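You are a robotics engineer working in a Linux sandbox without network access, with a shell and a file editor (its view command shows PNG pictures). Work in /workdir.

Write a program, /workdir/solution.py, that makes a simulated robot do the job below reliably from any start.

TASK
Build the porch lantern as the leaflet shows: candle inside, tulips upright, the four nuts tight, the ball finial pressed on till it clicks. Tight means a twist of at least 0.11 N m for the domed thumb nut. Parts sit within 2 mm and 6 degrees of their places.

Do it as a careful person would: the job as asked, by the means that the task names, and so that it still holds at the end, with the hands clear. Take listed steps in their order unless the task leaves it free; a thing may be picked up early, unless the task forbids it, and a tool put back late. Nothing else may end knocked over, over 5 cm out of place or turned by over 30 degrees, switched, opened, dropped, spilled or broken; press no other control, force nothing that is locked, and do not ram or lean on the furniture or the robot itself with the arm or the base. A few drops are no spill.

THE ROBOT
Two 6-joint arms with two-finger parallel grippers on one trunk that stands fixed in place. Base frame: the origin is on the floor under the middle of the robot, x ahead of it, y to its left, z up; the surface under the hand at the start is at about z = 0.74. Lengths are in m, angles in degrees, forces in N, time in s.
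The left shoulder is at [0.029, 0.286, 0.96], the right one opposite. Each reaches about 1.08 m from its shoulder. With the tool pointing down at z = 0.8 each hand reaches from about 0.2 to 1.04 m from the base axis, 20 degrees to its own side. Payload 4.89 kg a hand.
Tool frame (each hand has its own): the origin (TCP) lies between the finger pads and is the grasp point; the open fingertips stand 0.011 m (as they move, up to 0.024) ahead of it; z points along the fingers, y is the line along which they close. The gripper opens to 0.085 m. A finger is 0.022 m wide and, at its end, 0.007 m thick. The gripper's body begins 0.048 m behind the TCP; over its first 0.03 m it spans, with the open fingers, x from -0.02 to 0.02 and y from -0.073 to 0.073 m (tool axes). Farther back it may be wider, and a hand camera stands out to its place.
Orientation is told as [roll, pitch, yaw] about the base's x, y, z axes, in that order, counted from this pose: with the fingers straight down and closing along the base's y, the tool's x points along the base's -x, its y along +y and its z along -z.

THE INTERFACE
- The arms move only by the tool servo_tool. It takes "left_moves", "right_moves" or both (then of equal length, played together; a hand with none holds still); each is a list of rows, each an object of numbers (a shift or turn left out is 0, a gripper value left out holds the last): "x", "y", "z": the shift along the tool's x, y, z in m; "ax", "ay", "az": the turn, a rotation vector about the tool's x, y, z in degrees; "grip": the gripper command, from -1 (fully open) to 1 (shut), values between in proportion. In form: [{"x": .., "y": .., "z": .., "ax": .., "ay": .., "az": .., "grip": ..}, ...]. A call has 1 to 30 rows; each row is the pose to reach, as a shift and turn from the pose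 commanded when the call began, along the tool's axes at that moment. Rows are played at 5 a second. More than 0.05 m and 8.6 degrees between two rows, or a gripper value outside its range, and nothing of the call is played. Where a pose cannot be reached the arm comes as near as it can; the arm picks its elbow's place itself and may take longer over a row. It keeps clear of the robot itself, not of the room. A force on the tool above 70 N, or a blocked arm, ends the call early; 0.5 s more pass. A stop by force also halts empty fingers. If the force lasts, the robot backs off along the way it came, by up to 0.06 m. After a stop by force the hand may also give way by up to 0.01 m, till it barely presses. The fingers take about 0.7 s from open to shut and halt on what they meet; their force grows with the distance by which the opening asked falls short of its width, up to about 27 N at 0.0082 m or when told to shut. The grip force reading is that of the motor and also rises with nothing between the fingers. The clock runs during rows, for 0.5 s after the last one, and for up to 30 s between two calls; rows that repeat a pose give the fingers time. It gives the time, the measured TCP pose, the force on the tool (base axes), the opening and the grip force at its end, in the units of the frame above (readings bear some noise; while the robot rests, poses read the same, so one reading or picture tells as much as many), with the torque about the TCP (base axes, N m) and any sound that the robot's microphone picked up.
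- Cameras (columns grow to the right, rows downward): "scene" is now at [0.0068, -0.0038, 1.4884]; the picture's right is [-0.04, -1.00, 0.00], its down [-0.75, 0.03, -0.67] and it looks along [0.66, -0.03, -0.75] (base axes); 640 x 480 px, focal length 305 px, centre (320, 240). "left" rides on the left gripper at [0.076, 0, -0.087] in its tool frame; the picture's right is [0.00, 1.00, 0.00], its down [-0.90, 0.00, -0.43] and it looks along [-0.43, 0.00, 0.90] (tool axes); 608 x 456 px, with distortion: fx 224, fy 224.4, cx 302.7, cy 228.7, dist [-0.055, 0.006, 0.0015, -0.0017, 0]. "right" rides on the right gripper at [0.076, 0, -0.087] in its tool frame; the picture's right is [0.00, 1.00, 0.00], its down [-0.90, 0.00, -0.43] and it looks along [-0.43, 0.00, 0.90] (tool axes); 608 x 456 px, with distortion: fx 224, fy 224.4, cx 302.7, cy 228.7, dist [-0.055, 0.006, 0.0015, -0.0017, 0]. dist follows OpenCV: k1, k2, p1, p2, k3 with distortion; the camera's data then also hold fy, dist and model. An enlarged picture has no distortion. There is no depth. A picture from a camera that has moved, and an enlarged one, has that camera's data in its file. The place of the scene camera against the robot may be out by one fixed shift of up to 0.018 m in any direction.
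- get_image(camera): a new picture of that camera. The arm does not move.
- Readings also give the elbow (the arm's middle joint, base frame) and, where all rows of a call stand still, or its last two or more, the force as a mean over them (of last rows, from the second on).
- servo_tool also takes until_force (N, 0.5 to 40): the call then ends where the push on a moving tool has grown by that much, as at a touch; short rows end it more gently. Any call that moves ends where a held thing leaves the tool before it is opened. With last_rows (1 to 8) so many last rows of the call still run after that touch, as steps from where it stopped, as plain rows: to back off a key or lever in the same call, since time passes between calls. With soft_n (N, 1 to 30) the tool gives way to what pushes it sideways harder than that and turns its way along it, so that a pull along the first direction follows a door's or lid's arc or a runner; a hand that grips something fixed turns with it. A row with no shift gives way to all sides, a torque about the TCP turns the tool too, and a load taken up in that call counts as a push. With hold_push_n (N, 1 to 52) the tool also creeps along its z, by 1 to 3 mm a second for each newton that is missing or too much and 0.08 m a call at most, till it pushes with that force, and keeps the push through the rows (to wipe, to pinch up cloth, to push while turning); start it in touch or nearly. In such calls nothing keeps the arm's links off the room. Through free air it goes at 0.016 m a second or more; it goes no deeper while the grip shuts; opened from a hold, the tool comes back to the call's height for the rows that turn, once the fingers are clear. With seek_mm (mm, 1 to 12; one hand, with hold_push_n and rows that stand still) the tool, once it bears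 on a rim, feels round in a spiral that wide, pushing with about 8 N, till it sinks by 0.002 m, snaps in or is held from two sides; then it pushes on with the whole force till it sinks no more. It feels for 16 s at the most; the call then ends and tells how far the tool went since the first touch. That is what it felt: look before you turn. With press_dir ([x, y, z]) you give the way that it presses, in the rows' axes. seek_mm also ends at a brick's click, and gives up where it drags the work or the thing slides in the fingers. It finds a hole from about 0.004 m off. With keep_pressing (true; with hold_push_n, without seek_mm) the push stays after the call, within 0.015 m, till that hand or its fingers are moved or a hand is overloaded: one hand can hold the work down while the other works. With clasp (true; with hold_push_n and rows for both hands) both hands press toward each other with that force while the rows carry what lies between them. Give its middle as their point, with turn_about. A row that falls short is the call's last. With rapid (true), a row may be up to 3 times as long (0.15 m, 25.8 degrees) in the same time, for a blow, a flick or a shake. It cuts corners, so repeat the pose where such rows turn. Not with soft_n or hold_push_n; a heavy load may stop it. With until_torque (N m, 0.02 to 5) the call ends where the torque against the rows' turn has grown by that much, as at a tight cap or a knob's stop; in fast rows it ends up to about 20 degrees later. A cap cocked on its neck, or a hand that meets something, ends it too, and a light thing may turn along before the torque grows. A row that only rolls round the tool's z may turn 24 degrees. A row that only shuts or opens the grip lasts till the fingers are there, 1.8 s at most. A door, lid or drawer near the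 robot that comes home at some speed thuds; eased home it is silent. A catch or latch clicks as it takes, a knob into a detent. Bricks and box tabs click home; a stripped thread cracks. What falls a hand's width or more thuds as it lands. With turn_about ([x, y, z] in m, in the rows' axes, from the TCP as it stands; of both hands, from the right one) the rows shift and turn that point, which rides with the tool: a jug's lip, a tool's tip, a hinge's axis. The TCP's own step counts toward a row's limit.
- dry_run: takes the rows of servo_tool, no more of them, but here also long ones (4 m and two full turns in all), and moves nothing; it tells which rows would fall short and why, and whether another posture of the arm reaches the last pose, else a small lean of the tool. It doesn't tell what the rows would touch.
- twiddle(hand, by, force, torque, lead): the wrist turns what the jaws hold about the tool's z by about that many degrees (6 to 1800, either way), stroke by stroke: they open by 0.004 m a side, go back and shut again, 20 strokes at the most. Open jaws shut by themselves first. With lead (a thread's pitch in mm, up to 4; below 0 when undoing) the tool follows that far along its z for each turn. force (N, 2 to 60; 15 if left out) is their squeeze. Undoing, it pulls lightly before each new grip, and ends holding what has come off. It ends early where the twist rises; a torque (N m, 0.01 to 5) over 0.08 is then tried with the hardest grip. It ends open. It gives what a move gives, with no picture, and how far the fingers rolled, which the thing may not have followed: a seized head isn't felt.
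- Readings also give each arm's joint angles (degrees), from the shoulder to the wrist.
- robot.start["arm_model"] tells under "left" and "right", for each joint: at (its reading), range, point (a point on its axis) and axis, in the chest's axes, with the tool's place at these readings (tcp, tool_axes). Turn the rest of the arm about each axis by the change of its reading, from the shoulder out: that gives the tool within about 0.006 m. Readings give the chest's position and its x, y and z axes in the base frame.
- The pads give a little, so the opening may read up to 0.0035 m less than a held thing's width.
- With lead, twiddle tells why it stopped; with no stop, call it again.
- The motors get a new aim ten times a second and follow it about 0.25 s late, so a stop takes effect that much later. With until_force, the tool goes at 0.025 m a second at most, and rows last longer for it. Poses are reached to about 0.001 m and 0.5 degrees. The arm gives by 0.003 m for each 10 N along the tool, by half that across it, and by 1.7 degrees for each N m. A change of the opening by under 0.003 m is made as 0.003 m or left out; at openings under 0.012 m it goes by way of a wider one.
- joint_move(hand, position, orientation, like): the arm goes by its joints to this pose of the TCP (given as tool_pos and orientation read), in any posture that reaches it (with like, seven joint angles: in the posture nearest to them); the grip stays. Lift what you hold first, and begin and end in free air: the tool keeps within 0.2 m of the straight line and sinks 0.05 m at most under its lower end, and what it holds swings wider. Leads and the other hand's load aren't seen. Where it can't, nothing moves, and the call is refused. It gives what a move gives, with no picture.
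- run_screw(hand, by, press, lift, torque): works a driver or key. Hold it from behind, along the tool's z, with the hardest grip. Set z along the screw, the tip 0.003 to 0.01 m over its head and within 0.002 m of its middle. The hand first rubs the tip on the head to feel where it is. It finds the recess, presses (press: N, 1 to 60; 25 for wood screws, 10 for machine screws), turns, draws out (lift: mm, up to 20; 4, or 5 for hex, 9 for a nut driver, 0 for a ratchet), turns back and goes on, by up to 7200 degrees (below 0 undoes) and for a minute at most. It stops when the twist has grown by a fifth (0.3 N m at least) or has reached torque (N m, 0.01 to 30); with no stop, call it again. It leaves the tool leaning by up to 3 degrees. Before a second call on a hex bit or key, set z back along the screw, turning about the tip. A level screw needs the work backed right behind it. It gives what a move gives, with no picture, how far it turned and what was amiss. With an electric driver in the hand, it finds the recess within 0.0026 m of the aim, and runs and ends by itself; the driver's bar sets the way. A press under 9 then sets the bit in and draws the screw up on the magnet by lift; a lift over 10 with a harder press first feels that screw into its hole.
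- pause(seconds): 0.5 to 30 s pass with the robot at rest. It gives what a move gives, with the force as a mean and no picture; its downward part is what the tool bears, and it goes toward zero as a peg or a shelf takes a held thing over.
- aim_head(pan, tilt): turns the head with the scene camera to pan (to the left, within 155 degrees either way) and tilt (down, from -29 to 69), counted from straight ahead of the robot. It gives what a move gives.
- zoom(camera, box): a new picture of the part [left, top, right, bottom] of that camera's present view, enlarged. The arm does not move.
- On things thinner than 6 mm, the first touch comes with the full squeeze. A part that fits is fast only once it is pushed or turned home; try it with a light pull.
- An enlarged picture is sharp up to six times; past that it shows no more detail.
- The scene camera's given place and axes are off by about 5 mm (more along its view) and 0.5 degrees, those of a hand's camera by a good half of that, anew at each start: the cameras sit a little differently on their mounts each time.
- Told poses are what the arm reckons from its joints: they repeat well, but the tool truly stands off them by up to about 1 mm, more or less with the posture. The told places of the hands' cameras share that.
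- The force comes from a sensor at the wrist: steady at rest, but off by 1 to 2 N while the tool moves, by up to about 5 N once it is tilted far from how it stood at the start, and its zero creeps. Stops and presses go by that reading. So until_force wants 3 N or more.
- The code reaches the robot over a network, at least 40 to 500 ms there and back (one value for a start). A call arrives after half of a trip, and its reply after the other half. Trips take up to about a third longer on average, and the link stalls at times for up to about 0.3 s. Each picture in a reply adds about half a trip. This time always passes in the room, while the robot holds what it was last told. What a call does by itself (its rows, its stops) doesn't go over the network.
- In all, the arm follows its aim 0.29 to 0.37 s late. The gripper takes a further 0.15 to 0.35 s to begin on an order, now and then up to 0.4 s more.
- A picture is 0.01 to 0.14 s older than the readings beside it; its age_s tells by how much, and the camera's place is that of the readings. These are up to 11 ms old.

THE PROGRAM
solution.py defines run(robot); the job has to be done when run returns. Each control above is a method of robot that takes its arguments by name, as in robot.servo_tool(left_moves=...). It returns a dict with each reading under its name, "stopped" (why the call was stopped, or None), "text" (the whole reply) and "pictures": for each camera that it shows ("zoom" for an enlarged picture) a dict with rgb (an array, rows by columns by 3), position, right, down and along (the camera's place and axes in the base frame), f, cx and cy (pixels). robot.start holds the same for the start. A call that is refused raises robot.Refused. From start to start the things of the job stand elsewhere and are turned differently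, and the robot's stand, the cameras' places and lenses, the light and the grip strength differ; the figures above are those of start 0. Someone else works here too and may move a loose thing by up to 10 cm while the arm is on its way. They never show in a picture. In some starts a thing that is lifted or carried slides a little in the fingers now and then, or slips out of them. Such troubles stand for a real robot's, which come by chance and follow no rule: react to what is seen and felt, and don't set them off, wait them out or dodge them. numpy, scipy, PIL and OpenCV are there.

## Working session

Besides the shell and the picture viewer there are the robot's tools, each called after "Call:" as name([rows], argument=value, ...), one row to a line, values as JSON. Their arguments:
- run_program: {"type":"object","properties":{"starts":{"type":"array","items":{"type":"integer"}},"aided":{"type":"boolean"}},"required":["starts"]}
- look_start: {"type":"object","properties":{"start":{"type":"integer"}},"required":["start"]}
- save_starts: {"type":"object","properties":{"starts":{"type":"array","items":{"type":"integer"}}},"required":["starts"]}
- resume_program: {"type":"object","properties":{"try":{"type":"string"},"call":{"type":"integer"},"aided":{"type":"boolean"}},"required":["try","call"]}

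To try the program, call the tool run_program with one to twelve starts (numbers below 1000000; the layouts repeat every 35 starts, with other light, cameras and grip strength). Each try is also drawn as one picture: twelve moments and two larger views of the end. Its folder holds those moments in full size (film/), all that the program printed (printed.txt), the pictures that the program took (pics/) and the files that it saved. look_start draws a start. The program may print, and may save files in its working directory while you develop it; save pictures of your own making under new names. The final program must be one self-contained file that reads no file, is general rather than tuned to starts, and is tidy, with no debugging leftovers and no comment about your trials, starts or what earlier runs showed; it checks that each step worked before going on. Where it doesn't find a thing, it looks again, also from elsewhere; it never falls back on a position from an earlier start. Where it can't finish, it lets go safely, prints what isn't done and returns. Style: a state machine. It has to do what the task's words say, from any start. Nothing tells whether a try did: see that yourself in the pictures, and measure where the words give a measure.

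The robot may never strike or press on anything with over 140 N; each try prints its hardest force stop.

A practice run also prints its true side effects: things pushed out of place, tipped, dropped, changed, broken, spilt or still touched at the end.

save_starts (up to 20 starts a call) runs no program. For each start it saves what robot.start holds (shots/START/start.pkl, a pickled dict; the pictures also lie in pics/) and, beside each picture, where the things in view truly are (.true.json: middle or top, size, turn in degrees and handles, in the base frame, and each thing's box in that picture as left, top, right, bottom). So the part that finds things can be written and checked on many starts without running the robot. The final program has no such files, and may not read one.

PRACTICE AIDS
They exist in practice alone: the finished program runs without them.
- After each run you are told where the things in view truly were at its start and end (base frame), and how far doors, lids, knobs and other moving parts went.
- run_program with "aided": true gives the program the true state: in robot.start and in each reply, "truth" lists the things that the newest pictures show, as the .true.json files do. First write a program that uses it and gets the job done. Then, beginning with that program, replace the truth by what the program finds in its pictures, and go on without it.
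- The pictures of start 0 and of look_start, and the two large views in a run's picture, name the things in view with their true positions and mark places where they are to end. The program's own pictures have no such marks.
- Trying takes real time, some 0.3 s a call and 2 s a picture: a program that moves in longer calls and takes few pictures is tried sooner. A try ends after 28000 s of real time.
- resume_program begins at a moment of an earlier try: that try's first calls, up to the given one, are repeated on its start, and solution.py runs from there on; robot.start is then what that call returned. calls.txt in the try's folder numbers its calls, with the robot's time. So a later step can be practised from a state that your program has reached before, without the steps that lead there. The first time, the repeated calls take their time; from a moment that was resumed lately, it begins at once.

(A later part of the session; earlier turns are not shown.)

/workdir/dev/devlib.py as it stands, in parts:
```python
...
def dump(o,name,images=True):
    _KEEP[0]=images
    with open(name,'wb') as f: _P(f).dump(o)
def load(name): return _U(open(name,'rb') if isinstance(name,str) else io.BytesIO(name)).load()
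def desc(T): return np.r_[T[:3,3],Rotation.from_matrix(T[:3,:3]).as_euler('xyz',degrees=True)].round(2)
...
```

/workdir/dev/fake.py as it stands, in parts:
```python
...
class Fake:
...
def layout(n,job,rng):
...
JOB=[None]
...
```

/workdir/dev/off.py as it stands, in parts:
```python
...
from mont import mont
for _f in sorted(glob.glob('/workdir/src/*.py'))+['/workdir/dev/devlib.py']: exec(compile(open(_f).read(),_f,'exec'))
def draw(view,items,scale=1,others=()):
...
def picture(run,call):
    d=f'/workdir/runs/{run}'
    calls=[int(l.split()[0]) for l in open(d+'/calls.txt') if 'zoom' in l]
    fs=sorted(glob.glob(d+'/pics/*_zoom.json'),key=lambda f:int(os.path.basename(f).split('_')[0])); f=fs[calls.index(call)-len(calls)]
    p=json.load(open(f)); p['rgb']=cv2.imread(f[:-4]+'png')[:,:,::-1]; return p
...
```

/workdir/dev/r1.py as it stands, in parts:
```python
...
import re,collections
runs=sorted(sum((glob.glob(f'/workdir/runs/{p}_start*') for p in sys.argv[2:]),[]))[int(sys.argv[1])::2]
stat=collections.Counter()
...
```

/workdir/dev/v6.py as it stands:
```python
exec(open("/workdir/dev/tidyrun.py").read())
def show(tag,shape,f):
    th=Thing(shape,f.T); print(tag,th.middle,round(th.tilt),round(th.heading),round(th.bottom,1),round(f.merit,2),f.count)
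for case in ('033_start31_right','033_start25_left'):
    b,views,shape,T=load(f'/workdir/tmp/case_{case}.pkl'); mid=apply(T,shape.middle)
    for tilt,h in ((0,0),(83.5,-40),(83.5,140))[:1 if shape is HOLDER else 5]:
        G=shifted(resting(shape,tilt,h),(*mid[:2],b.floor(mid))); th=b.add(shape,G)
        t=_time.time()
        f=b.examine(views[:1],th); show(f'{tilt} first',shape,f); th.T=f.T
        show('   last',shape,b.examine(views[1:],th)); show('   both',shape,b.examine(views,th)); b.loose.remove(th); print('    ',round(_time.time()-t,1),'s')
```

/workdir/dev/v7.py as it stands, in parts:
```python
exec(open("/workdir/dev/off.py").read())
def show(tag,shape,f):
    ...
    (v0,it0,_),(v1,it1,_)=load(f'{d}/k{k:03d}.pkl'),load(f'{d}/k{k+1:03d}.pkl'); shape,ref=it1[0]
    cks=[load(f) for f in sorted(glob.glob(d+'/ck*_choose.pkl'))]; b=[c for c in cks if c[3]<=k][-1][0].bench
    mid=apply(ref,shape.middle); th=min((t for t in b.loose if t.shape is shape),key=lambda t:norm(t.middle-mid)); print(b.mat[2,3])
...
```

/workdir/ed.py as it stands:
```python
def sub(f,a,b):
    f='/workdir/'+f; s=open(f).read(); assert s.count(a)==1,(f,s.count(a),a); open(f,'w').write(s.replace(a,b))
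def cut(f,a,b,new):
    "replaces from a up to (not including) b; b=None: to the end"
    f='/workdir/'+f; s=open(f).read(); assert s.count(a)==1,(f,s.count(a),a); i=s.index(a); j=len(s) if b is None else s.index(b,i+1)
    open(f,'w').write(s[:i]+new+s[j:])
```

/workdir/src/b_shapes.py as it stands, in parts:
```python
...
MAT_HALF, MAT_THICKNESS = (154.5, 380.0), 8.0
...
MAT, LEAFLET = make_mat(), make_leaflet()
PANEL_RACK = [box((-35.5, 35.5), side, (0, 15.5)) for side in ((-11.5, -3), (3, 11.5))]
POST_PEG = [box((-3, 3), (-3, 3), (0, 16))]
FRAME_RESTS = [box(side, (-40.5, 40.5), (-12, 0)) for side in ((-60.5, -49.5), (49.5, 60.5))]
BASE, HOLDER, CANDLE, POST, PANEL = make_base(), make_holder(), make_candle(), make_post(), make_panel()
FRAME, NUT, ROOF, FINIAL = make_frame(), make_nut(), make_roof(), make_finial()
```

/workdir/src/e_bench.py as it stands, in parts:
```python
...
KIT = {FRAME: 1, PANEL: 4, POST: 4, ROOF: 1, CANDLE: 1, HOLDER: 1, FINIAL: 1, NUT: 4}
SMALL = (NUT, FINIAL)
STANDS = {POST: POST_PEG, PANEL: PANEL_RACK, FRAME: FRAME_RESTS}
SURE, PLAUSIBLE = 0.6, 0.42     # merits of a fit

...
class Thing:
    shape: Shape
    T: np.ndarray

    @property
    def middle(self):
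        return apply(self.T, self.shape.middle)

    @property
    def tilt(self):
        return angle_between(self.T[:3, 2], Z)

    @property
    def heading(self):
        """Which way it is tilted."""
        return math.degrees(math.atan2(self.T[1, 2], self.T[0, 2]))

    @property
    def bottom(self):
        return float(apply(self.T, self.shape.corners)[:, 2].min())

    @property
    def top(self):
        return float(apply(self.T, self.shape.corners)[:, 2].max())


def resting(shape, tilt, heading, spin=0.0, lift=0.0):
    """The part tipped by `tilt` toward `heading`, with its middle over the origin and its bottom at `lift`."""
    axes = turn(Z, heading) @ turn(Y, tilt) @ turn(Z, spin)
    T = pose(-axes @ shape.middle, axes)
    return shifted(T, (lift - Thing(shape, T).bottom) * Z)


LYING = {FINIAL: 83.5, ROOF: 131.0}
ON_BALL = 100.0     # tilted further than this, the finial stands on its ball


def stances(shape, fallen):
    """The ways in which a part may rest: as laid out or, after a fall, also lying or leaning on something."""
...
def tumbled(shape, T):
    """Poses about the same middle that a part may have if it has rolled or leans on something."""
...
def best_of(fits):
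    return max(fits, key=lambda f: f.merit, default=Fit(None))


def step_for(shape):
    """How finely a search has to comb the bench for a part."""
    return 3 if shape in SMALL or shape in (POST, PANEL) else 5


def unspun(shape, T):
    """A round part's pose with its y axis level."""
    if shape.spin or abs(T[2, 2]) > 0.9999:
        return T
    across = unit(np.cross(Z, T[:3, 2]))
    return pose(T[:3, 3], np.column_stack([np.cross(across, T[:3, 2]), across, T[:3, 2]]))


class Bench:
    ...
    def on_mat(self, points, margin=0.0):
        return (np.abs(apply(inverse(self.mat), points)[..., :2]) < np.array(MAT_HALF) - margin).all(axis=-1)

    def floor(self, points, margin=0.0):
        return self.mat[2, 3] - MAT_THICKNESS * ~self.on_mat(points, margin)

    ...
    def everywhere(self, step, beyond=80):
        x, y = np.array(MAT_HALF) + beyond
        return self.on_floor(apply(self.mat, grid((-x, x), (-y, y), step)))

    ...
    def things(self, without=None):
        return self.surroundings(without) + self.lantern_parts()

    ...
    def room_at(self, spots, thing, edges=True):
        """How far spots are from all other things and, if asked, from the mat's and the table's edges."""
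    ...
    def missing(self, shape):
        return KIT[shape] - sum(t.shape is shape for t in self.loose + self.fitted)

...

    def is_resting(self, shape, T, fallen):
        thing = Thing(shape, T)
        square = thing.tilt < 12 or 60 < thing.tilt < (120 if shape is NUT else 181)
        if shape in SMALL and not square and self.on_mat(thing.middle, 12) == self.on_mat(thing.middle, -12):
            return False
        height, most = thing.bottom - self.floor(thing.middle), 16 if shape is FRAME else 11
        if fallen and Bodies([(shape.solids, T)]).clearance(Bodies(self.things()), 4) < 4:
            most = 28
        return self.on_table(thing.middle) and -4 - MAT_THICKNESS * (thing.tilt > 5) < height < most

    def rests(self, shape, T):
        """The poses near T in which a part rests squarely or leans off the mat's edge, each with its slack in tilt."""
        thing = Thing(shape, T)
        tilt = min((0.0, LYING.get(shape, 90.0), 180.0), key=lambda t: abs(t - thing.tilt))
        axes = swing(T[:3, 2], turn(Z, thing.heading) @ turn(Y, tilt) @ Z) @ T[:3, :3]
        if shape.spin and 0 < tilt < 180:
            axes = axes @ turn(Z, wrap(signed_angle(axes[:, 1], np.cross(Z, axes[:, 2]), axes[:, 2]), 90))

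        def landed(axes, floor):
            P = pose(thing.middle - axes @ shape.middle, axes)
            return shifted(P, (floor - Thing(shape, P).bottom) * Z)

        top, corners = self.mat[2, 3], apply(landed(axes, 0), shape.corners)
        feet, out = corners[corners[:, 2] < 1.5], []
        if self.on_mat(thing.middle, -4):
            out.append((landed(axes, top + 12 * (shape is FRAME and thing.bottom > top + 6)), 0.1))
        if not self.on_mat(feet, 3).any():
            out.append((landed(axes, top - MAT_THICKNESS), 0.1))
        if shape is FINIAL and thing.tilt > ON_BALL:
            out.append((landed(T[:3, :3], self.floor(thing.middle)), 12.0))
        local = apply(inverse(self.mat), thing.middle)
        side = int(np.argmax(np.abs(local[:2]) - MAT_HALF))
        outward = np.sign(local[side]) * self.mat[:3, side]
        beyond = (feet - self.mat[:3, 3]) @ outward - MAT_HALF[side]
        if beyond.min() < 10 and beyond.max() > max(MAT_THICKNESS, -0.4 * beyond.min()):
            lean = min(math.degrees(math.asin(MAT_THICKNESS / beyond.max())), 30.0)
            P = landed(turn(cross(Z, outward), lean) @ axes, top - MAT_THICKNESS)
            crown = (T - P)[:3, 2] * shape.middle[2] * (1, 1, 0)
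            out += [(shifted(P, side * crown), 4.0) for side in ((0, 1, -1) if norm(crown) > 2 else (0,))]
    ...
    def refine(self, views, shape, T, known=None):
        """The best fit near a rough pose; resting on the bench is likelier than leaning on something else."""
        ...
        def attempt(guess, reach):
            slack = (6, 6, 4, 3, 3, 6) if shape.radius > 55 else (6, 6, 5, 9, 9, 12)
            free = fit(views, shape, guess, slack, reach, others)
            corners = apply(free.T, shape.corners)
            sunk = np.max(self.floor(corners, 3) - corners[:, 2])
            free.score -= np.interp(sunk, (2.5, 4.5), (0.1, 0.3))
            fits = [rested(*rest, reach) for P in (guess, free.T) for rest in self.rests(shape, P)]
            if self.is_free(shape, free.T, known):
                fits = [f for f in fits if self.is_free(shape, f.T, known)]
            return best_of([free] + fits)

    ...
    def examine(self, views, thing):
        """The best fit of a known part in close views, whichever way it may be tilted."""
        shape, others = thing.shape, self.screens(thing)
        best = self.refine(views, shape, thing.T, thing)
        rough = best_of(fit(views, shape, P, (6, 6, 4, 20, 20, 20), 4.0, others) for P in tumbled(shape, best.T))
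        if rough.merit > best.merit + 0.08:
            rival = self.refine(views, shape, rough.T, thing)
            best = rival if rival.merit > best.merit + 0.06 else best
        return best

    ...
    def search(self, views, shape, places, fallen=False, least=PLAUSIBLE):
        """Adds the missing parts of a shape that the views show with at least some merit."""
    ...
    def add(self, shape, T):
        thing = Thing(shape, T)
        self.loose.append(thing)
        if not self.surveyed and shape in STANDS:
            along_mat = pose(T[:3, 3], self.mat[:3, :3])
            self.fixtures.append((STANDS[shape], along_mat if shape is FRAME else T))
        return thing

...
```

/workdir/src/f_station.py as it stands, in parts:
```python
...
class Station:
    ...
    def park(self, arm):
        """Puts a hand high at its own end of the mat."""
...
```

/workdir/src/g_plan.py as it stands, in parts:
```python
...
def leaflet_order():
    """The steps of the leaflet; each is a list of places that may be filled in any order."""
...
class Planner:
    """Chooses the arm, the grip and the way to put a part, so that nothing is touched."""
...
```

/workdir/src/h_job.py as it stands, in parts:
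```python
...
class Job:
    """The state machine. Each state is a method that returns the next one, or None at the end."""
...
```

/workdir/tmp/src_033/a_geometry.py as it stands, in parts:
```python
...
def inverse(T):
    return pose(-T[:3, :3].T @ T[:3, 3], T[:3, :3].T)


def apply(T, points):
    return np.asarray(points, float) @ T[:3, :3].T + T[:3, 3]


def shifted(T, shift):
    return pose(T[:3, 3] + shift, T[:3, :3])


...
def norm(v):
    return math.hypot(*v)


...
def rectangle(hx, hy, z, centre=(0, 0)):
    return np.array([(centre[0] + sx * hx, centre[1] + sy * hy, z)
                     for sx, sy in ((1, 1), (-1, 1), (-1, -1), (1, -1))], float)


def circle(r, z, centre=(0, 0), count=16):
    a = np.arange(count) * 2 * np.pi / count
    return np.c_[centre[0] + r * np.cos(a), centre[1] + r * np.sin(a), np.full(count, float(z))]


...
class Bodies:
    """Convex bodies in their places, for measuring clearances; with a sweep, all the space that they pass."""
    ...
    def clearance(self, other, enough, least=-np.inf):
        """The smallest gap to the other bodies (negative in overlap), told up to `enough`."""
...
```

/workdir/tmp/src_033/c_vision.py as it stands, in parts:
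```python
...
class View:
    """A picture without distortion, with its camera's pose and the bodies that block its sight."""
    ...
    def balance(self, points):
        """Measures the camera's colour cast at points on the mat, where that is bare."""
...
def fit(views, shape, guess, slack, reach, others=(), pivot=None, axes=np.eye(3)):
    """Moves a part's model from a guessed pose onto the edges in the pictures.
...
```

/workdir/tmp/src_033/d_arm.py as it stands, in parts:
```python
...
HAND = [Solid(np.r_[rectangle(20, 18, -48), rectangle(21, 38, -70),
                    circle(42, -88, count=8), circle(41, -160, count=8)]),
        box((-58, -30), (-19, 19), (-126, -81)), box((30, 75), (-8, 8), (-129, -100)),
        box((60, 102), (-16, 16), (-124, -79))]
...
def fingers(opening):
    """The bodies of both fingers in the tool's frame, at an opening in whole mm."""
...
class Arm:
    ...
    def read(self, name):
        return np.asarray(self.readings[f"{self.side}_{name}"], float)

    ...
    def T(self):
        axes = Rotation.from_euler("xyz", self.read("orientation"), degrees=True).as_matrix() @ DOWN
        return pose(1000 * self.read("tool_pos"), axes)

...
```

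View /workdir/tmp/v7.png

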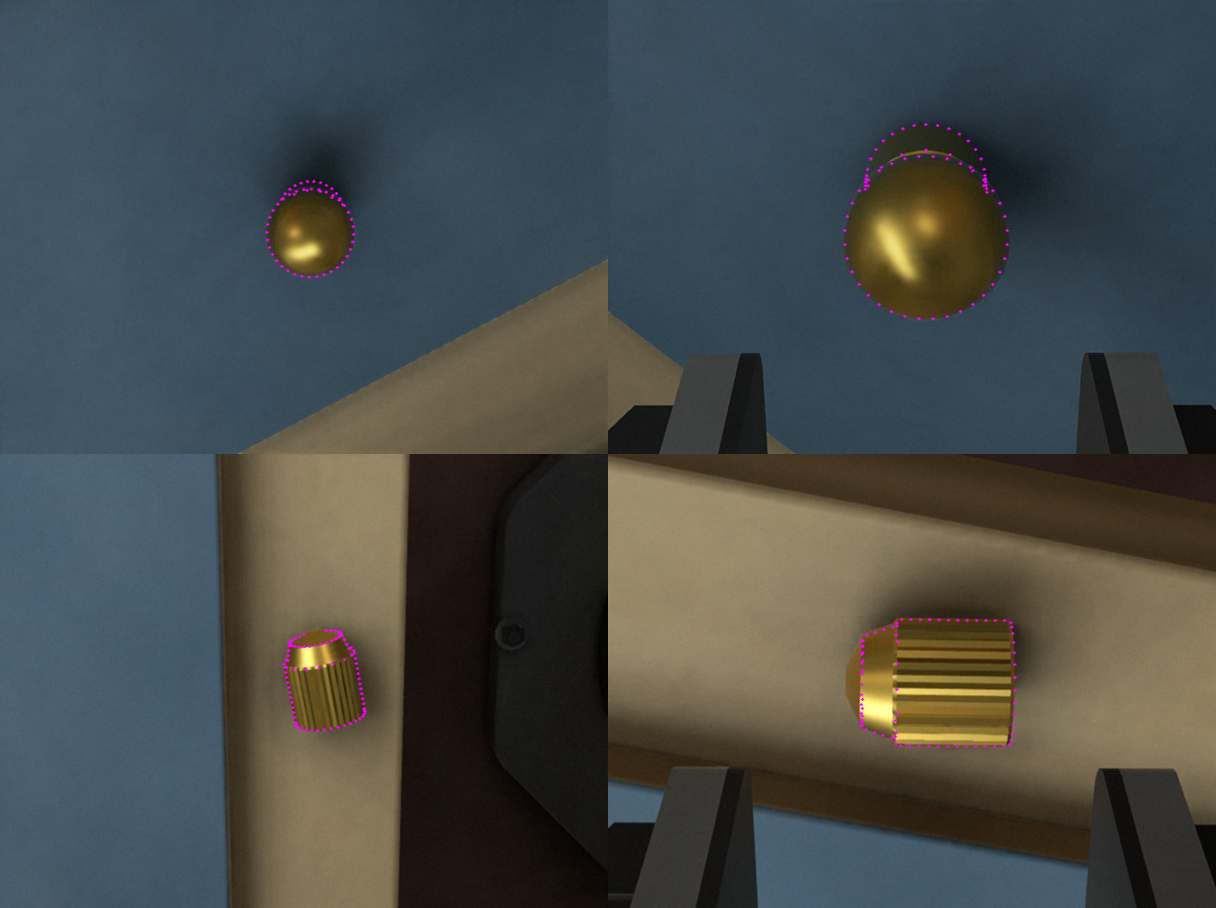

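```bash
cd /workdir; python3 - <<'P'
from ed import sub,cut
E='src/e_bench.py'
sub(E,'''        square = thing.tilt < 12 or 60 < thing.tilt < (120 if shape is NUT else 181)
        if shape in SMALL and not square and self.on_mat(thing.middle, 12) == self.on_mat(thing.middle, -12):
            return False
''','')
sub(E,'''    @property
    def heading(self):''','''    @property
    def square_tilt(self):
        """The nearest tilt in which it could rest with nothing to lean on."""
        if self.shape is FINIAL and self.tilt > ON_BALL:
            return self.tilt
        return min((0.0, LYING.get(self.shape, 90.0), 180.0), key=lambda tilt: abs(tilt - self.tilt))

    @property
    def heading(self):''')
sub(E,'''LYING = {FINIAL: 83.5, ROOF: 131.0}
ON_BALL = 100.0     # tilted further than this, the finial stands on its ball


''','')
sub(E,'''SURE, PLAUSIBLE =''','''LYING = {FINIAL: 83.5, ROOF: 131.0}     # the tilt of a part that lies on its side, where that isn't 90
ON_BALL = 100.0                 # tilted further than this, the finial stands on its ball
SURE, PLAUSIBLE =''')
sub(E,'''    def is_resting(self''','''    def may_lean(self, thing, known):
        return self.room_at(thing.middle[None], known)[0] < thing.shape.radius

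    def doubt(self, thing, known):
        """What speaks against a pose that was fitted without regard to the bench."""
        corners = apply(thing.T, thing.shape.corners)
        sunk = np.max(self.floor(corners, 3) - corners[:, 2])
        askew = 0 if self.may_lean(thing, known) else abs(thing.tilt - thing.square_tilt)
        return np.interp(sunk, (2.5, 4.5), (0.1, 0.3)) + np.interp(askew, (3, 30), (0, 0.3))

    def is_resting(self''')
sub(E,'''            corners = apply(free.T, shape.corners)
            sunk = np.max(self.floor(corners, 3) - corners[:, 2])
            free.score -= np.interp(sunk, (2.5, 4.5), (0.1, 0.3))
''','''            free.score -= self.doubt(Thing(shape, free.T), known)
''')
sub(E,'''        tilt = min((0.0, LYING.get(shape, 90.0), 180.0), key=lambda t: abs(t - thing.tilt))
''','''        tilt = thing.square_tilt
''')
sub(E,'''        if shape is FINIAL and thing.tilt > ON_BALL:
            out.append((landed(T[:3, :3], self.floor(thing.middle)), 12.0))
''','')
sub(E,'''        feet, out = corners[corners[:, 2] < 1.5], []
''','''        feet, out = corners[corners[:, 2] < 1.5], []
        slack = 12.0 if shape is FINIAL and tilt > ON_BALL else 0.1
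''')
sub(E,'thing.bottom > top + 6)), 0.1))','thing.bottom > top + 6)), slack))')
sub(E,'out.append((landed(axes, top - MAT_THICKNESS), 0.1))','out.append((landed(axes, top - MAT_THICKNESS), slack))')
sub(E,'''        rough = best_of(fit(views, shape, P, (6, 6, 4, 20, 20, 20), 4.0, others) for P in tumbled(shape, best.T))
        if rough.merit > best.merit + 0.08:
            rival = self.refine(views, shape, rough.T, thing)
            best = rival if rival.merit > best.merit + 0.06 else best
''','''        if shape is FINIAL or self.may_lean(Thing(shape, best.T), thing):
            rough = best_of(fit(views, shape, P, (6, 6, 4, 20, 20, 20), 4.0, others) for P in tumbled(shape, best.T))
            if rough.merit > best.merit + 0.08:
                rival = self.refine(views, shape, rough.T, thing)
                best = rival if rival.merit > best.merit + 0.06 else best
''')
P
cd dev; OMP_NUM_THREADS=1 python3 v6.py; cat > r2.py <<'P'
"regression of the survey's search on the stored overhead views"
import sys
SRC=sys.argv[1]
exec(open("/workdir/dev/off.py").read().replace('/workdir/src',SRC))
QUIET=True
found=[]
def note(*a,**k):
    if a and a[0]=='found a': found.append((a[1],a[2],a[4],a[6]))
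runs=sorted(sum((glob.glob(f'/workdir/runs/{p}_start*') for p in sys.argv[3:]),[]))
out={}
for d in runs:
    job,_,n,_=load(sorted(glob.glob(d+'/ck*_choose.pkl'))[0]); old=job.bench; run=os.path.basename(d)
    calls=[int(l.split()[0]) for l in open(d+'/calls.txt') if 'zoom' in l and int(l.split()[0])<=n]
    ps=[picture(run,c) for c in calls]; idx=[i for i,p in enumerate(ps) if p['f']<360]
    views=[]
    for j,i in enumerate(idx):
        arm=job.station.arms[0 if i<len(ps)*0.7 else 1]; p=ps[i]
        v=View(p,None,arm.correction,(),getattr(arm,'cast',np.zeros(3,np.float32))); views.append((arm,v))
    b=Bench(); b.mat=old.mat; b.leaflet=old.leaflet; b.base=old.base
    for arm,v in views:
        tool=v.told@inverse(arm.mount); v.blockers=[(fingers(85)+HAND[:1],tool,1.5)]; v.balance(b.everywhere(10,-30))
    views=[v for _,v in views]; found.clear(); t=_time.time()
    for shape in KIT:
        if shape in STANDS:
            for th in old.loose:
                if th.shape is shape: b.add(shape,th.T)
        else: b.search(views,shape,b.everywhere(step_for(shape),80))
    out[run]=list(found)
    print(run,len(views),f'{_time.time()-t:.0f}s',' '.join(f'{n[:2]}:{m:.2f}/{t:.0f}'+('' if any(th.shape.name==n and norm((th.middle-p)[:2])<8 for th in old.loose) else f'NEW{p}') for n,p,t,m in found),'MISSING',[s.name for s in KIT if b.missing(s)],flush=True)
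P
(OMP_NUM_THREADS=1 python3 r2.py /workdir/src x 030 032 > ../tmp/r2a.txt 2>&1 &  OMP_NUM_THREADS=1 python3 r2.py /workdir/tmp/src_033 x 030 032 > ../tmp/r2b.txt 2>&1; wait); cat ../tmp/r2a.txt ../tmp/r2b.txt
```

```text
0 first [ 815.35 -412.85  754.2 ] 12 -111 741.1 0.67 87
   last [ 813.22 -411.98  758.7 ] 26 -86 741.2 0.74 104
   both [ 813.81 -411.98  758.14] 25 -85 741.0 0.66 204
     0.6 s
0 first [614.22  83.61 756.24] 152 -41 742.3 0.77 83
   last [614.56  83.37 756.14] 152 -41 742.3 0.74 82
   both [614.41  83.43 756.08] 152 -41 742.2 0.73 164
     1.8 s
83.5 first [613.85  83.94 756.56] 6 -80 741.4 0.59 55
   last [614.57  83.37 756.11] 151 -40 742.3 0.71 82
   both [614.4   83.43 756.02] 152 -41 742.1 0.74 164
     1.9 s
83.5 first [613.83  83.54 756.61] 0 -129 742.3 0.5 51
   last [614.57  83.37 756.11] 151 -40 742.3 0.71 82
   both [614.4   83.43 756.02] 152 -41 742.1 0.73 164
     2.0 s
030_start10 4 19s ro:0.80/11 ca:0.71/0 ho:0.74/0 fi:0.63/83 nu:0.79/90 nu:0.74/90 nu:0.72/90 nu:0.67/90 MISSING []
030_start11 4 18s ro:0.75/17 ca:0.78/0 ho:0.75/0 fi:0.67/83 nu:0.83/90 nu:0.81/90 nu:0.73/90 nu:0.70/90 MISSING []
030_start14 4 21s ro:0.77/0 ca:0.81/0 ho:0.71/0 fi:0.69/83 nu:0.86/90 nu:0.80/90 nu:0.76/90 nu:0.70/88 MISSING []
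030_start16 4 20s ro:0.73/0 ca:0.70/0 ho:0.75/20 fi:0.61/83 nu:0.82/90 nu:0.76/90 nu:0.69/90 nu:0.65/90 MISSING []
030_start21 4 21s ro:0.74/0 ca:0.77/0 ho:0.70/0 fi:0.75/83 nu:0.79/87 nu:0.78/90 nu:0.78/90 nu:0.71/90 MISSING []
030_start22 4 18s ro:0.79/12 ca:0.85/19 ho:0.72/0 fi:0.69/83 nu:0.76/90 nu:0.76/90 nu:0.73/90 nu:0.66/90 MISSING []
030_start23 4 17s ro:0.75/0 ca:0.69/0 ho:0.68/0 fi:0.70/84 nu:0.83/90 nu:0.77/90 nu:0.74/90 nu:0.73/90 MISSING []
030_start24 4 15s ro:0.77/0 ca:0.78/0 ho:0.70/0 fi:0.69/83 nu:0.81/90 nu:0.80/90 nu:0.77/90 nu:0.69/90 MISSING []
030_start38 4 15s ro:0.70/0 ca:0.74/0 ho:0.75/0 fi:0.71/83 nu:0.81/90 nu:0.79/90 nu:0.75/90 nu:0.73/90 MISSING []
030_start44 4 20s ro:0.78/0 ca:0.75/0 ho:0.70/0 fi:0.78/83 nu:0.75/90 nu:0.75/90 nu:0.73/90 nu:0.73/90 MISSING []
032_start10 4 15s ro:0.80/11 ca:0.68/0 ho:0.73/0 fi:0.65/83 nu:0.79/90 nu:0.76/90 nu:0.71/90 nu:0.66/90 MISSING []
032_start105 4 13s ro:0.71/0 ca:0.80/0 ho:0.71/0 fi:0.66/84 nu:0.84/90 nu:0.84/90 nu:0.82/90 nu:0.81/90 MISSING []
032_start107 4 15s ro:0.73/0 ca:0.79/0 ho:0.72/0 fi:0.63/83 nu:0.79/90 nu:0.75/90 nu:0.72/90 nu:0.72/90 MISSING []
032_start109 4 13s ro:0.68/0 ca:0.65/0 ho:0.75/15 fi:0.63/84 nu:0.79/90 nu:0.77/90 nu:0.72/90 nu:0.66/90 MISSING []
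032_start110 5 16s ro:0.61/0 ca:0.58/0 ho:0.56/0 fi:0.64/83 nu:0.82/90 nu:0.81/90 nu:0.64/90 nu:0.64/90 MISSING []
032_start113 4 13s ro:0.69/0 ca:0.72/0 ho:0.75/0 fi:0.68/84 nu:0.77/90 nu:0.71/90 nu:0.70/90 nu:0.67/90 MISSING []
032_start118 4 14s ro:0.76/0 ca:0.72/0 ho:0.73/28 fi:0.63/83 nu:0.85/90 nu:0.85/90 nu:0.78/90 nu:0.74/90 MISSING []
032_start122 4 13s ro:0.75/0 ca:0.80/0 ho:0.69/0 fi:0.69/83 nu:0.82/90 nu:0.77/90 nu:0.71/90 nu:0.68/90 MISSING []
032_start124 4 13s ro:0.77/0 ca:0.82/16 ho:0.72/0 fi:0.63/84 nu:0.76/90 nu:0.71/90 nu:0.69/90 nu:0.63/90 MISSING []
032_start16 4 12s ro:0.73/0 ca:0.70/0 ho:0.75/21 fi:0.59/84 nu:0.83/90 nu:0.74/90 nu:0.67/90 nu:0.66/90 MISSING []
030_start10 4 14s ro:0.80/11 ca:0.71/0 ho:0.74/0 fi:0.63/83 nu:0.79/90 nu:0.74/90 nu:0.72/90 nu:0.67/90 MISSING []
030_start11 4 16s ro:0.75/17 ca:0.78/0 ho:0.75/0 fi:0.67/83 nu:0.83/90 nu:0.81/90 nu:0.73/90 nu:0.70/90 MISSING []
030_start14 4 19s ro:0.77/0 ca:0.81/0 ho:0.71/0 fi:0.69/83 nu:0.86/90 nu:0.80/90 nu:0.76/90 nu:0.70/88 MISSING []
030_start16 4 18s ro:0.73/0 ca:0.70/0 ho:0.75/20 fi:0.61/83 nu:0.82/90 nu:0.76/90 nu:0.69/90 nu:0.65/90 MISSING []
030_start21 4 18s ro:0.74/0 ca:0.77/0 ho:0.70/0 fi:0.75/83 nu:0.79/87 nu:0.78/90 nu:0.78/90 nu:0.71/90 MISSING []
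030_start22 4 18s ro:0.79/12 ca:0.85/19 ho:0.72/0 fi:0.69/83 nu:0.76/90 nu:0.76/90 nu:0.73/90 nu:0.66/90 MISSING []
030_start23 4 20s ro:0.75/0 ca:0.69/0 ho:0.68/0 fi:0.70/84 nu:0.83/90 nu:0.77/90 nu:0.74/90 nu:0.73/90 MISSING []
030_start24 4 16s ro:0.77/0 ca:0.78/0 ho:0.70/0 fi:0.69/83 nu:0.81/90 nu:0.80/90 nu:0.77/90 nu:0.69/90 MISSING []
030_start38 4 15s ro:0.70/0 ca:0.74/0 ho:0.75/0 fi:0.71/83 nu:0.81/90 nu:0.79/90 nu:0.75/90 nu:0.73/90 MISSING []
030_start44 4 18s ro:0.78/0 ca:0.75/0 ho:0.70/0 fi:0.78/83 nu:0.75/90 nu:0.75/90 nu:0.73/90 nu:0.73/90 MISSING []
032_start10 4 15s ro:0.80/11 ca:0.68/0 ho:0.73/0 fi:0.65/83 nu:0.79/90 nu:0.76/90 nu:0.71/90 nu:0.66/90 MISSING []
032_start105 4 12s ro:0.71/0 ca:0.80/0 ho:0.71/0 fi:0.66/84 nu:0.84/90 nu:0.84/90 nu:0.82/90 nu:0.81/90 MISSING []
032_start107 4 13s ro:0.73/0 ca:0.79/0 ho:0.72/0 fi:0.63/83 nu:0.79/90 nu:0.75/90 nu:0.72/90 nu:0.72/90 MISSING []
032_start109 4 12s ro:0.68/0 ca:0.65/0 ho:0.75/15 fi:0.63/84 nu:0.79/90 nu:0.77/90 nu:0.72/90 nu:0.66/90 MISSING []
032_start110 5 15s ro:0.61/0 ca:0.58/0 ho:0.56/0 fi:0.64/83 nu:0.82/90 nu:0.81/90 nu:0.64/90 nu:0.64/90 MISSING []
032_start113 4 11s ro:0.69/0 ca:0.72/0 ho:0.75/0 fi:0.68/84 nu:0.77/90 nu:0.71/90 nu:0.70/90 nu:0.67/90 MISSING []
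032_start118 4 12s ro:0.76/0 ca:0.72/0 ho:0.73/28 fi:0.63/83 nu:0.85/90 nu:0.85/90 nu:0.78/90 nu:0.74/90 MISSING []
032_start122 4 12s ro:0.75/0 ca:0.80/0 ho:0.69/0 fi:0.69/83 nu:0.82/90 nu:0.77/90 nu:0.71/90 nu:0.68/90 MISSING []
032_start124 4 12s ro:0.77/0 ca:0.82/16 ho:0.72/0 fi:0.63/84 nu:0.76/90 nu:0.71/90 nu:0.69/90 nu:0.63/90 MISSING []
032_start16 4 11s ro:0.73/0 ca:0.70/0 ho:0.75/21 fi:0.59/84 nu:0.83/90 nu:0.74/90 nu:0.67/90 nu:0.66/90 MISSING []
```

Call:
save_starts(starts=[25,26,27,28,29,30,31,32,33,34])

```text
shots/25: start.pkl, pics/000_scene.true.json, pics/000_right.true.json, pics/000_left.true.json
shots/26: start.pkl, pics/000_scene.true.json, pics/000_right.true.json, pics/000_left.true.json
shots/27: start.pkl, pics/000_scene.true.json, pics/000_right.true.json, pics/000_left.true.json
shots/28: start.pkl, pics/000_scene.true.json, pics/000_right.true.json, pics/000_left.true.json
shots/29: start.pkl, pics/000_scene.true.json, pics/000_right.true.json, pics/000_left.true.json
shots/30: start.pkl, pics/000_scene.true.json, pics/000_right.true.json, pics/000_left.true.json
shots/31: start.pkl, pics/000_scene.true.json, pics/000_right.true.json, pics/000_left.true.json
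shots/32: start.pkl, pics/000_scene.true.json, pics/000_right.true.json, pics/000_left.true.json
shots/33: start.pkl, pics/000_scene.true.json, pics/000_right.true.json, pics/000_left.true.json
shots/34: start.pkl, pics/000_scene.true.json, pics/000_right.true.json, pics/000_left.true.json
```

```bash
cd /workdir/dev; cat > mc.py <<'P'
"Monte-Carlo of the planner: a round part anywhere on or round the mat"
import sys; ARGS=sys.argv[1:]; sys.argv=sys.argv[:1]
exec(open("/workdir/dev/fake.py").read().split("if __name__")[0])
def stage(n,late,rng):
    job=Job(Fake(n)); JOB[0]=job; layout(n,job,rng); b=job.bench; b.surveyed=True
    for a in job.station.arms: job.station.park(a)
    steps=leaflet_order()
    if late:
        for st in steps[:5]:
            for sl in st: b.fitted.append(Thing(sl.shape,sl.T))
        b.loose=[t for t in b.loose if t.shape in (ROOF,NUT,FINIAL)]
    return job,{st[0].shape:st for st in steps}
def sample_pose(b,shape,rng,gapmin):
    while True:
        p=apply(b.mat,(rng.uniform(-185,200),rng.uniform(-420,420),0)); p[2]=b.floor(p)
        tilt=90 if shape is NUT else rng.choice([83.5]*5+[rng.uniform(105,178)]) if shape is FINIAL else 0
        P=shifted(resting(shape,tilt,rng.uniform(0,360)),p)
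        rests=b.rests(shape,P)
        if not rests: continue
        P=rests[0][0]; c=apply(P,shape.corners)
        if np.max(b.floor(c,1)-c[:,2])>1.5: continue
        room=Bodies([(shape.solids,P)]).clearance(Bodies(b.things()),60)
        if room>=gapmin and (room<25 or rng.random()<0.15): return P,room
def attempt(job,thing,slots):
    b=job.bench; ways=[]
    for k in range(5):
        plan=Planner(job.station,thing).plan(job.station.arms,slots[0])
        if plan is None: return False,ways
        if plan.slot: return True,ways
        ways.append('draw' if plan.drawn else 'tilt%.0f'%Thing(thing.shape,plan.goal).tilt); thing.T=unspun(thing.shape,plan.goal)
    return False,ways
if __name__=='__main__':
    seed=int(ARGS[0]); rng=np.random.default_rng(seed); t0=time.time(); res=[]
    shapes=[_SH[a] for a in ARGS[2:]]
    while time.time()-t0<float(ARGS[1]):
        n=int(rng.integers(35)); shape=shapes[rng.integers(len(shapes))]; job,slots=stage(n,shape not in (HOLDER,CANDLE),np.random.default_rng(n)); b=job.bench
        b.loose.remove(next(t for t in b.loose if t.shape is shape))
        for _ in range(5):
            P,room=sample_pose(b,shape,rng,3); th=b.add(shape,P); ok,ways=attempt(job,th,slots[shape]); b.loose.remove(th)
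            res.append((n,shape.name,P,room,ok,ways))
            if not ok:
                th=Thing(shape,P); near=min(b.things(),key=lambda x:Bodies([(shape.solids,P)]).clearance(Bodies([x]),100))[0]
                name=next((k for k,v in (('rack',PANEL_RACK),('peg',POST_PEG),('rest',FRAME_RESTS),*((s.name,s.solids) for s in _SH.values())) if v is near),'?')
                print(n,shape.name,apply(inverse(b.mat),th.middle).round(),'tilt %.0f head %.0f room %.1f'%(th.tilt,th.heading,room),name,ways,flush=True)
    pickle.dump(res,open(f'/workdir/tmp/mc{seed}.pkl','wb'))
    for s in shapes: print(s.name,sum(r[1]==s.name for r in res),'failed',sum(r[1]==s.name and not r[4] for r in res))
P
sleep 20; ls ../shots | wc -l
```

```text
35
```

```bash
cd /workdir/dev; (OMP_NUM_THREADS=1 python3 mc.py 1 420 nut finial > ../tmp/mc1.txt 2>&1 &  OMP_NUM_THREADS=1 python3 mc.py 2 420 holder candle roof > ../tmp/mc2.txt 2>&1; wait); tail -50 ../tmp/mc1.txt; tail -50 ../tmp/mc2.txt
```

```text
5 nut [-5. 62.  8.] tilt 90 head 60 room 4.6 base []
22 finial [ 19. 222.  13.] tilt 143 head -137 room 21.5 rest ['draw', 'draw', 'draw', 'draw', 'draw']
22 finial [191. 408.   7.] tilt 164 head -103 room 60.0 rest ['draw', 'draw', 'draw', 'draw', 'draw']
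20 nut [104. 300.   8.] tilt 90 head -128 room 7.9 rest []
20 nut [135. -58.   8.] tilt 90 head 175 room 19.3 base []
18 nut [ -5. 100.   8.] tilt 90 head -47 room 5.2 peg []
30 finial [-87. 201.  14.] tilt 149 head -147 room 11.2 nut ['draw', 'draw', 'draw', 'draw', 'draw']
32 finial [-145.   45.   10.] tilt 84 head -120 room 11.8 base []
31 finial [ -8. -60.  13.] tilt 133 head -120 room 3.7 base []
31 finial [177.  52.   2.] tilt 84 head 124 room 21.7 leaflet []
15 finial [  95. -208.   13.] tilt 141 head -38 room 4.1 rack []
15 finial [ 103. -102.   13.] tilt 138 head 163 room 11.3 base []
11 nut [ 54. -96.   8.] tilt 90 head -10 room 8.5 base []
11 nut [  66. -213.    8.] tilt 90 head -53 room 5.8 rack []
20 nut [-44. -16.   8.] tilt 90 head 116 room 3.6 base []
19 finial [-39. 174.  12.] tilt 112 head -173 room 20.0 peg ['draw', 'draw', 'draw', 'draw', 'draw']
19 finial [-72.  82.  13.] tilt 121 head 157 room 5.5 base []
31 nut [197.  29.   0.] tilt 90 head 103 room 11.9 leaflet []
27 finial [166. -73.   7.] tilt 166 head -108 room 16.6 base []
10 finial [-84.  91.  12.] tilt 111 head 8 room 13.7 nut ['draw', 'draw', 'draw', 'draw', 'draw']
5 nut [ 107. -398.    0.] tilt 90 head -117 room 51.1 roof ['tilt0', 'tilt0', 'tilt0', 'tilt0', 'tilt0']
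5 nut [182.  47.   0.] tilt 90 head 33 room 20.9 leaflet []
5 nut [184.  85.   0.] tilt 90 head -144 room 8.1 leaflet []
5 nut [   1. -303.    8.] tilt 90 head -102 room 43.3 roof ['tilt0', 'tilt0', 'tilt0', 'tilt0', 'tilt0']
32 nut [-101.   90.    8.] tilt 90 head -11 room 3.4 base []
32 nut [-87.  91.   8.] tilt 90 head -131 room 5.2 base []
16 nut [-5. 59.  8.] tilt 90 head -147 room 12.4 base []
1 nut [133.   3.   8.] tilt 90 head -123 room 18.9 base []
7 finial [177. 130.   5.] tilt 124 head 127 room 7.2 leaflet []
26 finial [-166.   93.    2.] tilt 84 head 62 room 22.9 nut []
30 nut [-104.   25.    8.] tilt 90 head 74 room 3.0 base []
30 nut [ -60. -131.    8.] tilt 90 head -176 room 11.0 rack []
24 nut [ 75. -29.   8.] tilt 90 head 47 room 5.3 base []
24 nut [ -50. -121.    8.] tilt 90 head -98 room 4.1 rack []
25 nut [173. 105.   0.] tilt 90 head -64 room 18.1 leaflet ['draw']
19 finial [116.  62.  13.] tilt 136 head -56 room 20.5 base []
18 finial [172.  31.   2.] tilt 84 head -159 room 23.0 base []
18 finial [162.  24.   2.] tilt 84 head -101 room 15.3 base []
34 finial [117. 108.  14.] tilt 148 head -56 room 22.8 peg ['draw', 'draw', 'draw', 'tilt84', 'tilt0']
34 finial [ -66. -132.   14.] tilt 161 head 26 room 19.0 rack ['draw', 'draw', 'draw', 'draw', 'draw']
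23 finial [ 60. 135.  15.] tilt 174 head 149 room 10.2 peg ['draw', 'draw', 'draw', 'draw', 'draw']
13 nut [ 40. 261.   8.] tilt 90 head -153 room 3.7 rest []
17 nut [112. -85.   8.] tilt 90 head -20 room 7.7 base []
23 nut [ 191. -391.    0.] tilt 90 head -130 room 7.5 roof []
0 finial [-33. 164.  15.] tilt 165 head 40 room 22.1 peg ['draw', 'draw', 'draw', 'draw', 'draw']
30 finial [   1. -214.   13.] tilt 135 head -134 room 5.8 rack []
28 finial [117. -89.  14.] tilt 177 head -104 room 12.8 base []
33 nut [36. 71.  8.] tilt 90 head 170 room 5.8 base []
nut 410 failed 50
finial 345 failed 58
27 candle [36. 99. 31.] tilt 0 head 0 room 6.2 post []
21 holder [-4. 74.  9.] tilt 0 head 0 room 13.2 base []
0 candle [-24.  76.  31.] tilt 0 head 0 room 6.1 base []
6 holder [ 34. 200.   9.] tilt 0 head 0 room 3.2 post []
5 holder [186. -69.   1.] tilt 0 head 0 room 9.4 base []
18 holder [ 33. 202.   9.] tilt 0 head 0 room 3.2 post []
29 candle [ 37. 127.  31.] tilt 0 head 0 room 7.8 post []
19 candle [ 98. -93.  31.] tilt 0 head 0 room 5.3 panel []
10 holder [-16. -77.   9.] tilt 0 head 0 room 10.9 base []
19 holder [-166.  322.    6.] tilt 14 head 180 room 34.9 nut []
24 candle [62. 71. 31.] tilt 0 head 0 room 3.5 base []
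15 holder [40. 73.  9.] tilt 0 head 0 room 4.6 base []
15 holder [ 78. 290.   9.] tilt 0 head 0 room 5.3 frame []
6 holder [ 78. 302.   9.] tilt 0 head 0 room 3.2 frame []
5 holder [-7. 84.  9.] tilt 0 head 0 room 3.3 post []
18 candle [ 44. 199.  31.] tilt 0 head 0 room 6.0 post []
26 holder [-162.  294.    6.] tilt 16 head 180 room 60.0 finial []
25 candle [ 47. 172.  31.] tilt 0 head 0 room 3.9 post []
1 candle [99. 81. 31.] tilt 0 head 0 room 10.6 post []
9 candle [ 43. 153.  31.] tilt 0 head 0 room 11.0 post []
30 holder [163. 155.   6.] tilt 15 head -1 room 4.1 leaflet []
30 candle [ 47. 152.  31.] tilt 0 head 0 room 6.2 post []
5 holder [ 151. -128.    9.] tilt 0 head 0 room 6.1 rack []
25 holder [45. 82.  9.] tilt 0 head 0 room 4.8 base []
17 candle [ 47. -91.  31.] tilt 0 head 0 room 5.7 base []
22 holder [-41.  90.   9.] tilt 0 head 0 room 10.6 base []
22 holder [ 68. 300.   9.] tilt 0 head 0 room 3.4 frame []
0 candle [64. 75. 31.] tilt 0 head 0 room 15.8 post []
1 candle [ 44. 123.  31.] tilt 0 head 0 room 4.8 post []
16 holder [118. 191.   9.] tilt 0 head 0 room 5.8 post []
12 holder [  -7. -240.    9.] tilt 0 head 0 room 16.3 candle []
12 holder [ -52. -105.    9.] tilt 0 head 0 room 7.0 rack []
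30 holder [-181. -250.    1.] tilt 0 head 0 room 31.0 candle []
33 roof [-181.  309.   28.] tilt 7 head 180 room 60.0 peg []
13 holder [94. 73.  9.] tilt 0 head 0 room 4.4 base []
10 holder [118. 187.   9.] tilt 0 head 0 room 6.6 post []
7 holder [-40.  55.   9.] tilt 0 head 0 room 5.4 base []
32 roof [-182.  260.   28.] tilt 6 head 180 room 4.4 nut []
0 holder [-125.   -9.    9.] tilt 0 head 0 room 6.7 base []
27 holder [ 38. 136.   9.] tilt 0 head 0 room 5.2 post []
23 holder [-34. 149.   9.] tilt 0 head 0 room 7.7 post []
32 roof [-184.  207.   28.] tilt 6 head 180 room 3.6 nut []
26 candle [ 39. 148.  31.] tilt 0 head 0 room 10.9 post []
12 candle [ 36. 198.  31.] tilt 0 head 0 room 5.6 post []
6 candle [ 34. 190.  31.] tilt 0 head 0 room 4.1 post []
30 holder [-168. -298.    6.] tilt 13 head 179 room 9.4 candle []
3 holder [ 45. 142.   9.] tilt 0 head 0 room 4.4 post []
holder 480 failed 29
candle 490 failed 16
roof 590 failed 3
```

```bash
cd /workdir/dev; cat > st1.py <<'P'
import sys; sys.argv=sys.argv[:1]
exec(open("/workdir/dev/fake.py").read().split("if __name__")[0])
import collections
rows=collections.defaultdict(list); img=np.full((600,1100,3),255,np.uint8)
px=lambda p:(int(550-p[1]),int(300-p[0]))
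cv2.rectangle(img,px((154,380)),px((-154,-380)),(200,150,100),1)
col={'nut':(0,140,200),'finial':(0,0,255),'holder':(0,200,200),'candle':(120,120,120),'roof':(0,150,0)}
for n in range(35):
    job=Job(Fake(n)); b=job.bench; b.missing=lambda s:0; layout(n,job,np.random.default_rng(0))
    bp=inverse(b.mat)@b.base; cv2.polylines(img,[np.array([px(p) for p in apply(bp,rectangle(67,67,0))])],True,(200,200,200),1)
    for t in b.loose:
        p=apply(inverse(b.mat),t.middle)
        if t.shape in STANDS:
            if n==0: cv2.polylines(img,[cv2.convexHull(np.array([px(q) for q in apply(inverse(b.mat)@t.T,t.shape.corners)]))],True,(0,0,0),1)
            continue
        rows[t.shape.name].append(round(Bodies([(t.shape.solids,t.T)]).clearance(Bodies([x for x in b.things(t) if x[0] is not LEAFLET.solids]),99)))
        cv2.circle(img,px(p),5,col[t.shape.name],-1)
for k,v in rows.items(): print(k,len(v),sorted(v)[:14])
print(desc(LEAFOFF))
cv2.imwrite('/workdir/tmp/st1.png',img)
P
OMP_NUM_THREADS=1 python3 st1.py; grep -h "leaflet" ../runs/032*/log.txt | cut -c1-90
```

```text
holder 35 [21, 22, 25, 26, 30, 41, 42, 44, 46, 49, 53, 54, 55, 57]
candle 35 [24, 24, 29, 31, 37, 42, 47, 48, 49, 50, 53, 57, 59, 59]
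roof 35 [21, 22, 25, 30, 34, 38, 41, 42, 44, 46, 52, 54, 57, 57]
nut 105 [11, 12, 12, 13, 13, 14, 14, 17, 17, 17, 18, 18, 19, 20]
[227.65 -17.68  -0.79   0.41   0.11  12.54]
  . leaflet [217.73  72.94 -10.27  -0.19   0.2   -6.31] 0.57 0.88
  . leaflet [217.03  71.49  -9.95   0.13   1.08  -5.64] 0.67 0.81
  . leaflet [229.28 -21.43  -9.3    0.12   0.03  -7.5 ] 0.55 0.89
  . leaflet [228.69 -22.84 -11.53  -0.28   0.73  -7.23] 0.64 0.8
  . leaflet [213.36 -49.84  -3.99   0.3    0.07  -1.29] 0.63 0.86
  . leaflet [212.54 -50.66  -3.28   0.95   0.21  -0.44] 0.74 0.84
  . leaflet [230.49  21.93  -7.22  -0.34   0.11   1.07] 0.52 0.9
  . leaflet [229.14  20.21  -4.29   0.51   0.65   2.57] 0.69 0.83
  . leaflet [205.36 -42.2    4.25   0.46  -0.06   1.49] 0.51 0.91
  . leaflet [200.21 -41.5    2.9    0.62   0.06   1.74] 0.67 0.82
  . leaflet [180.1   63.51  -1.18   0.04  -0.13  -4.22] 0.49 0.89
  . leaflet [184.74  59.63  -4.82   0.47   1.15  -3.51] 0.66 0.79
  . leaflet [192.32  67.88  -2.8    0.06   0.23   1.87] 0.59 0.89
  . leaflet [191.5   67.35  -2.3    0.3    1.16   2.22] 0.73 0.82
  . leaflet [212.47  41.3   -3.49   0.05   0.     7.14] 0.5 0.88
  . leaflet [213.31  41.77  -3.68   0.47   0.4    7.27] 0.68 0.81
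  . leaflet [200.64  41.17  -3.39  -0.67   0.39  -5.61] 0.58 0.9
  . leaflet [201.87  38.33  -5.34  -0.07   1.24  -4.09] 0.67 0.81
  . leaflet [213.07  72.03   4.82  -0.11   0.26   4.24] 0.65 0.9
  . leaflet [212.62  70.55   4.5    0.13   1.01   4.87] 0.72 0.83
```

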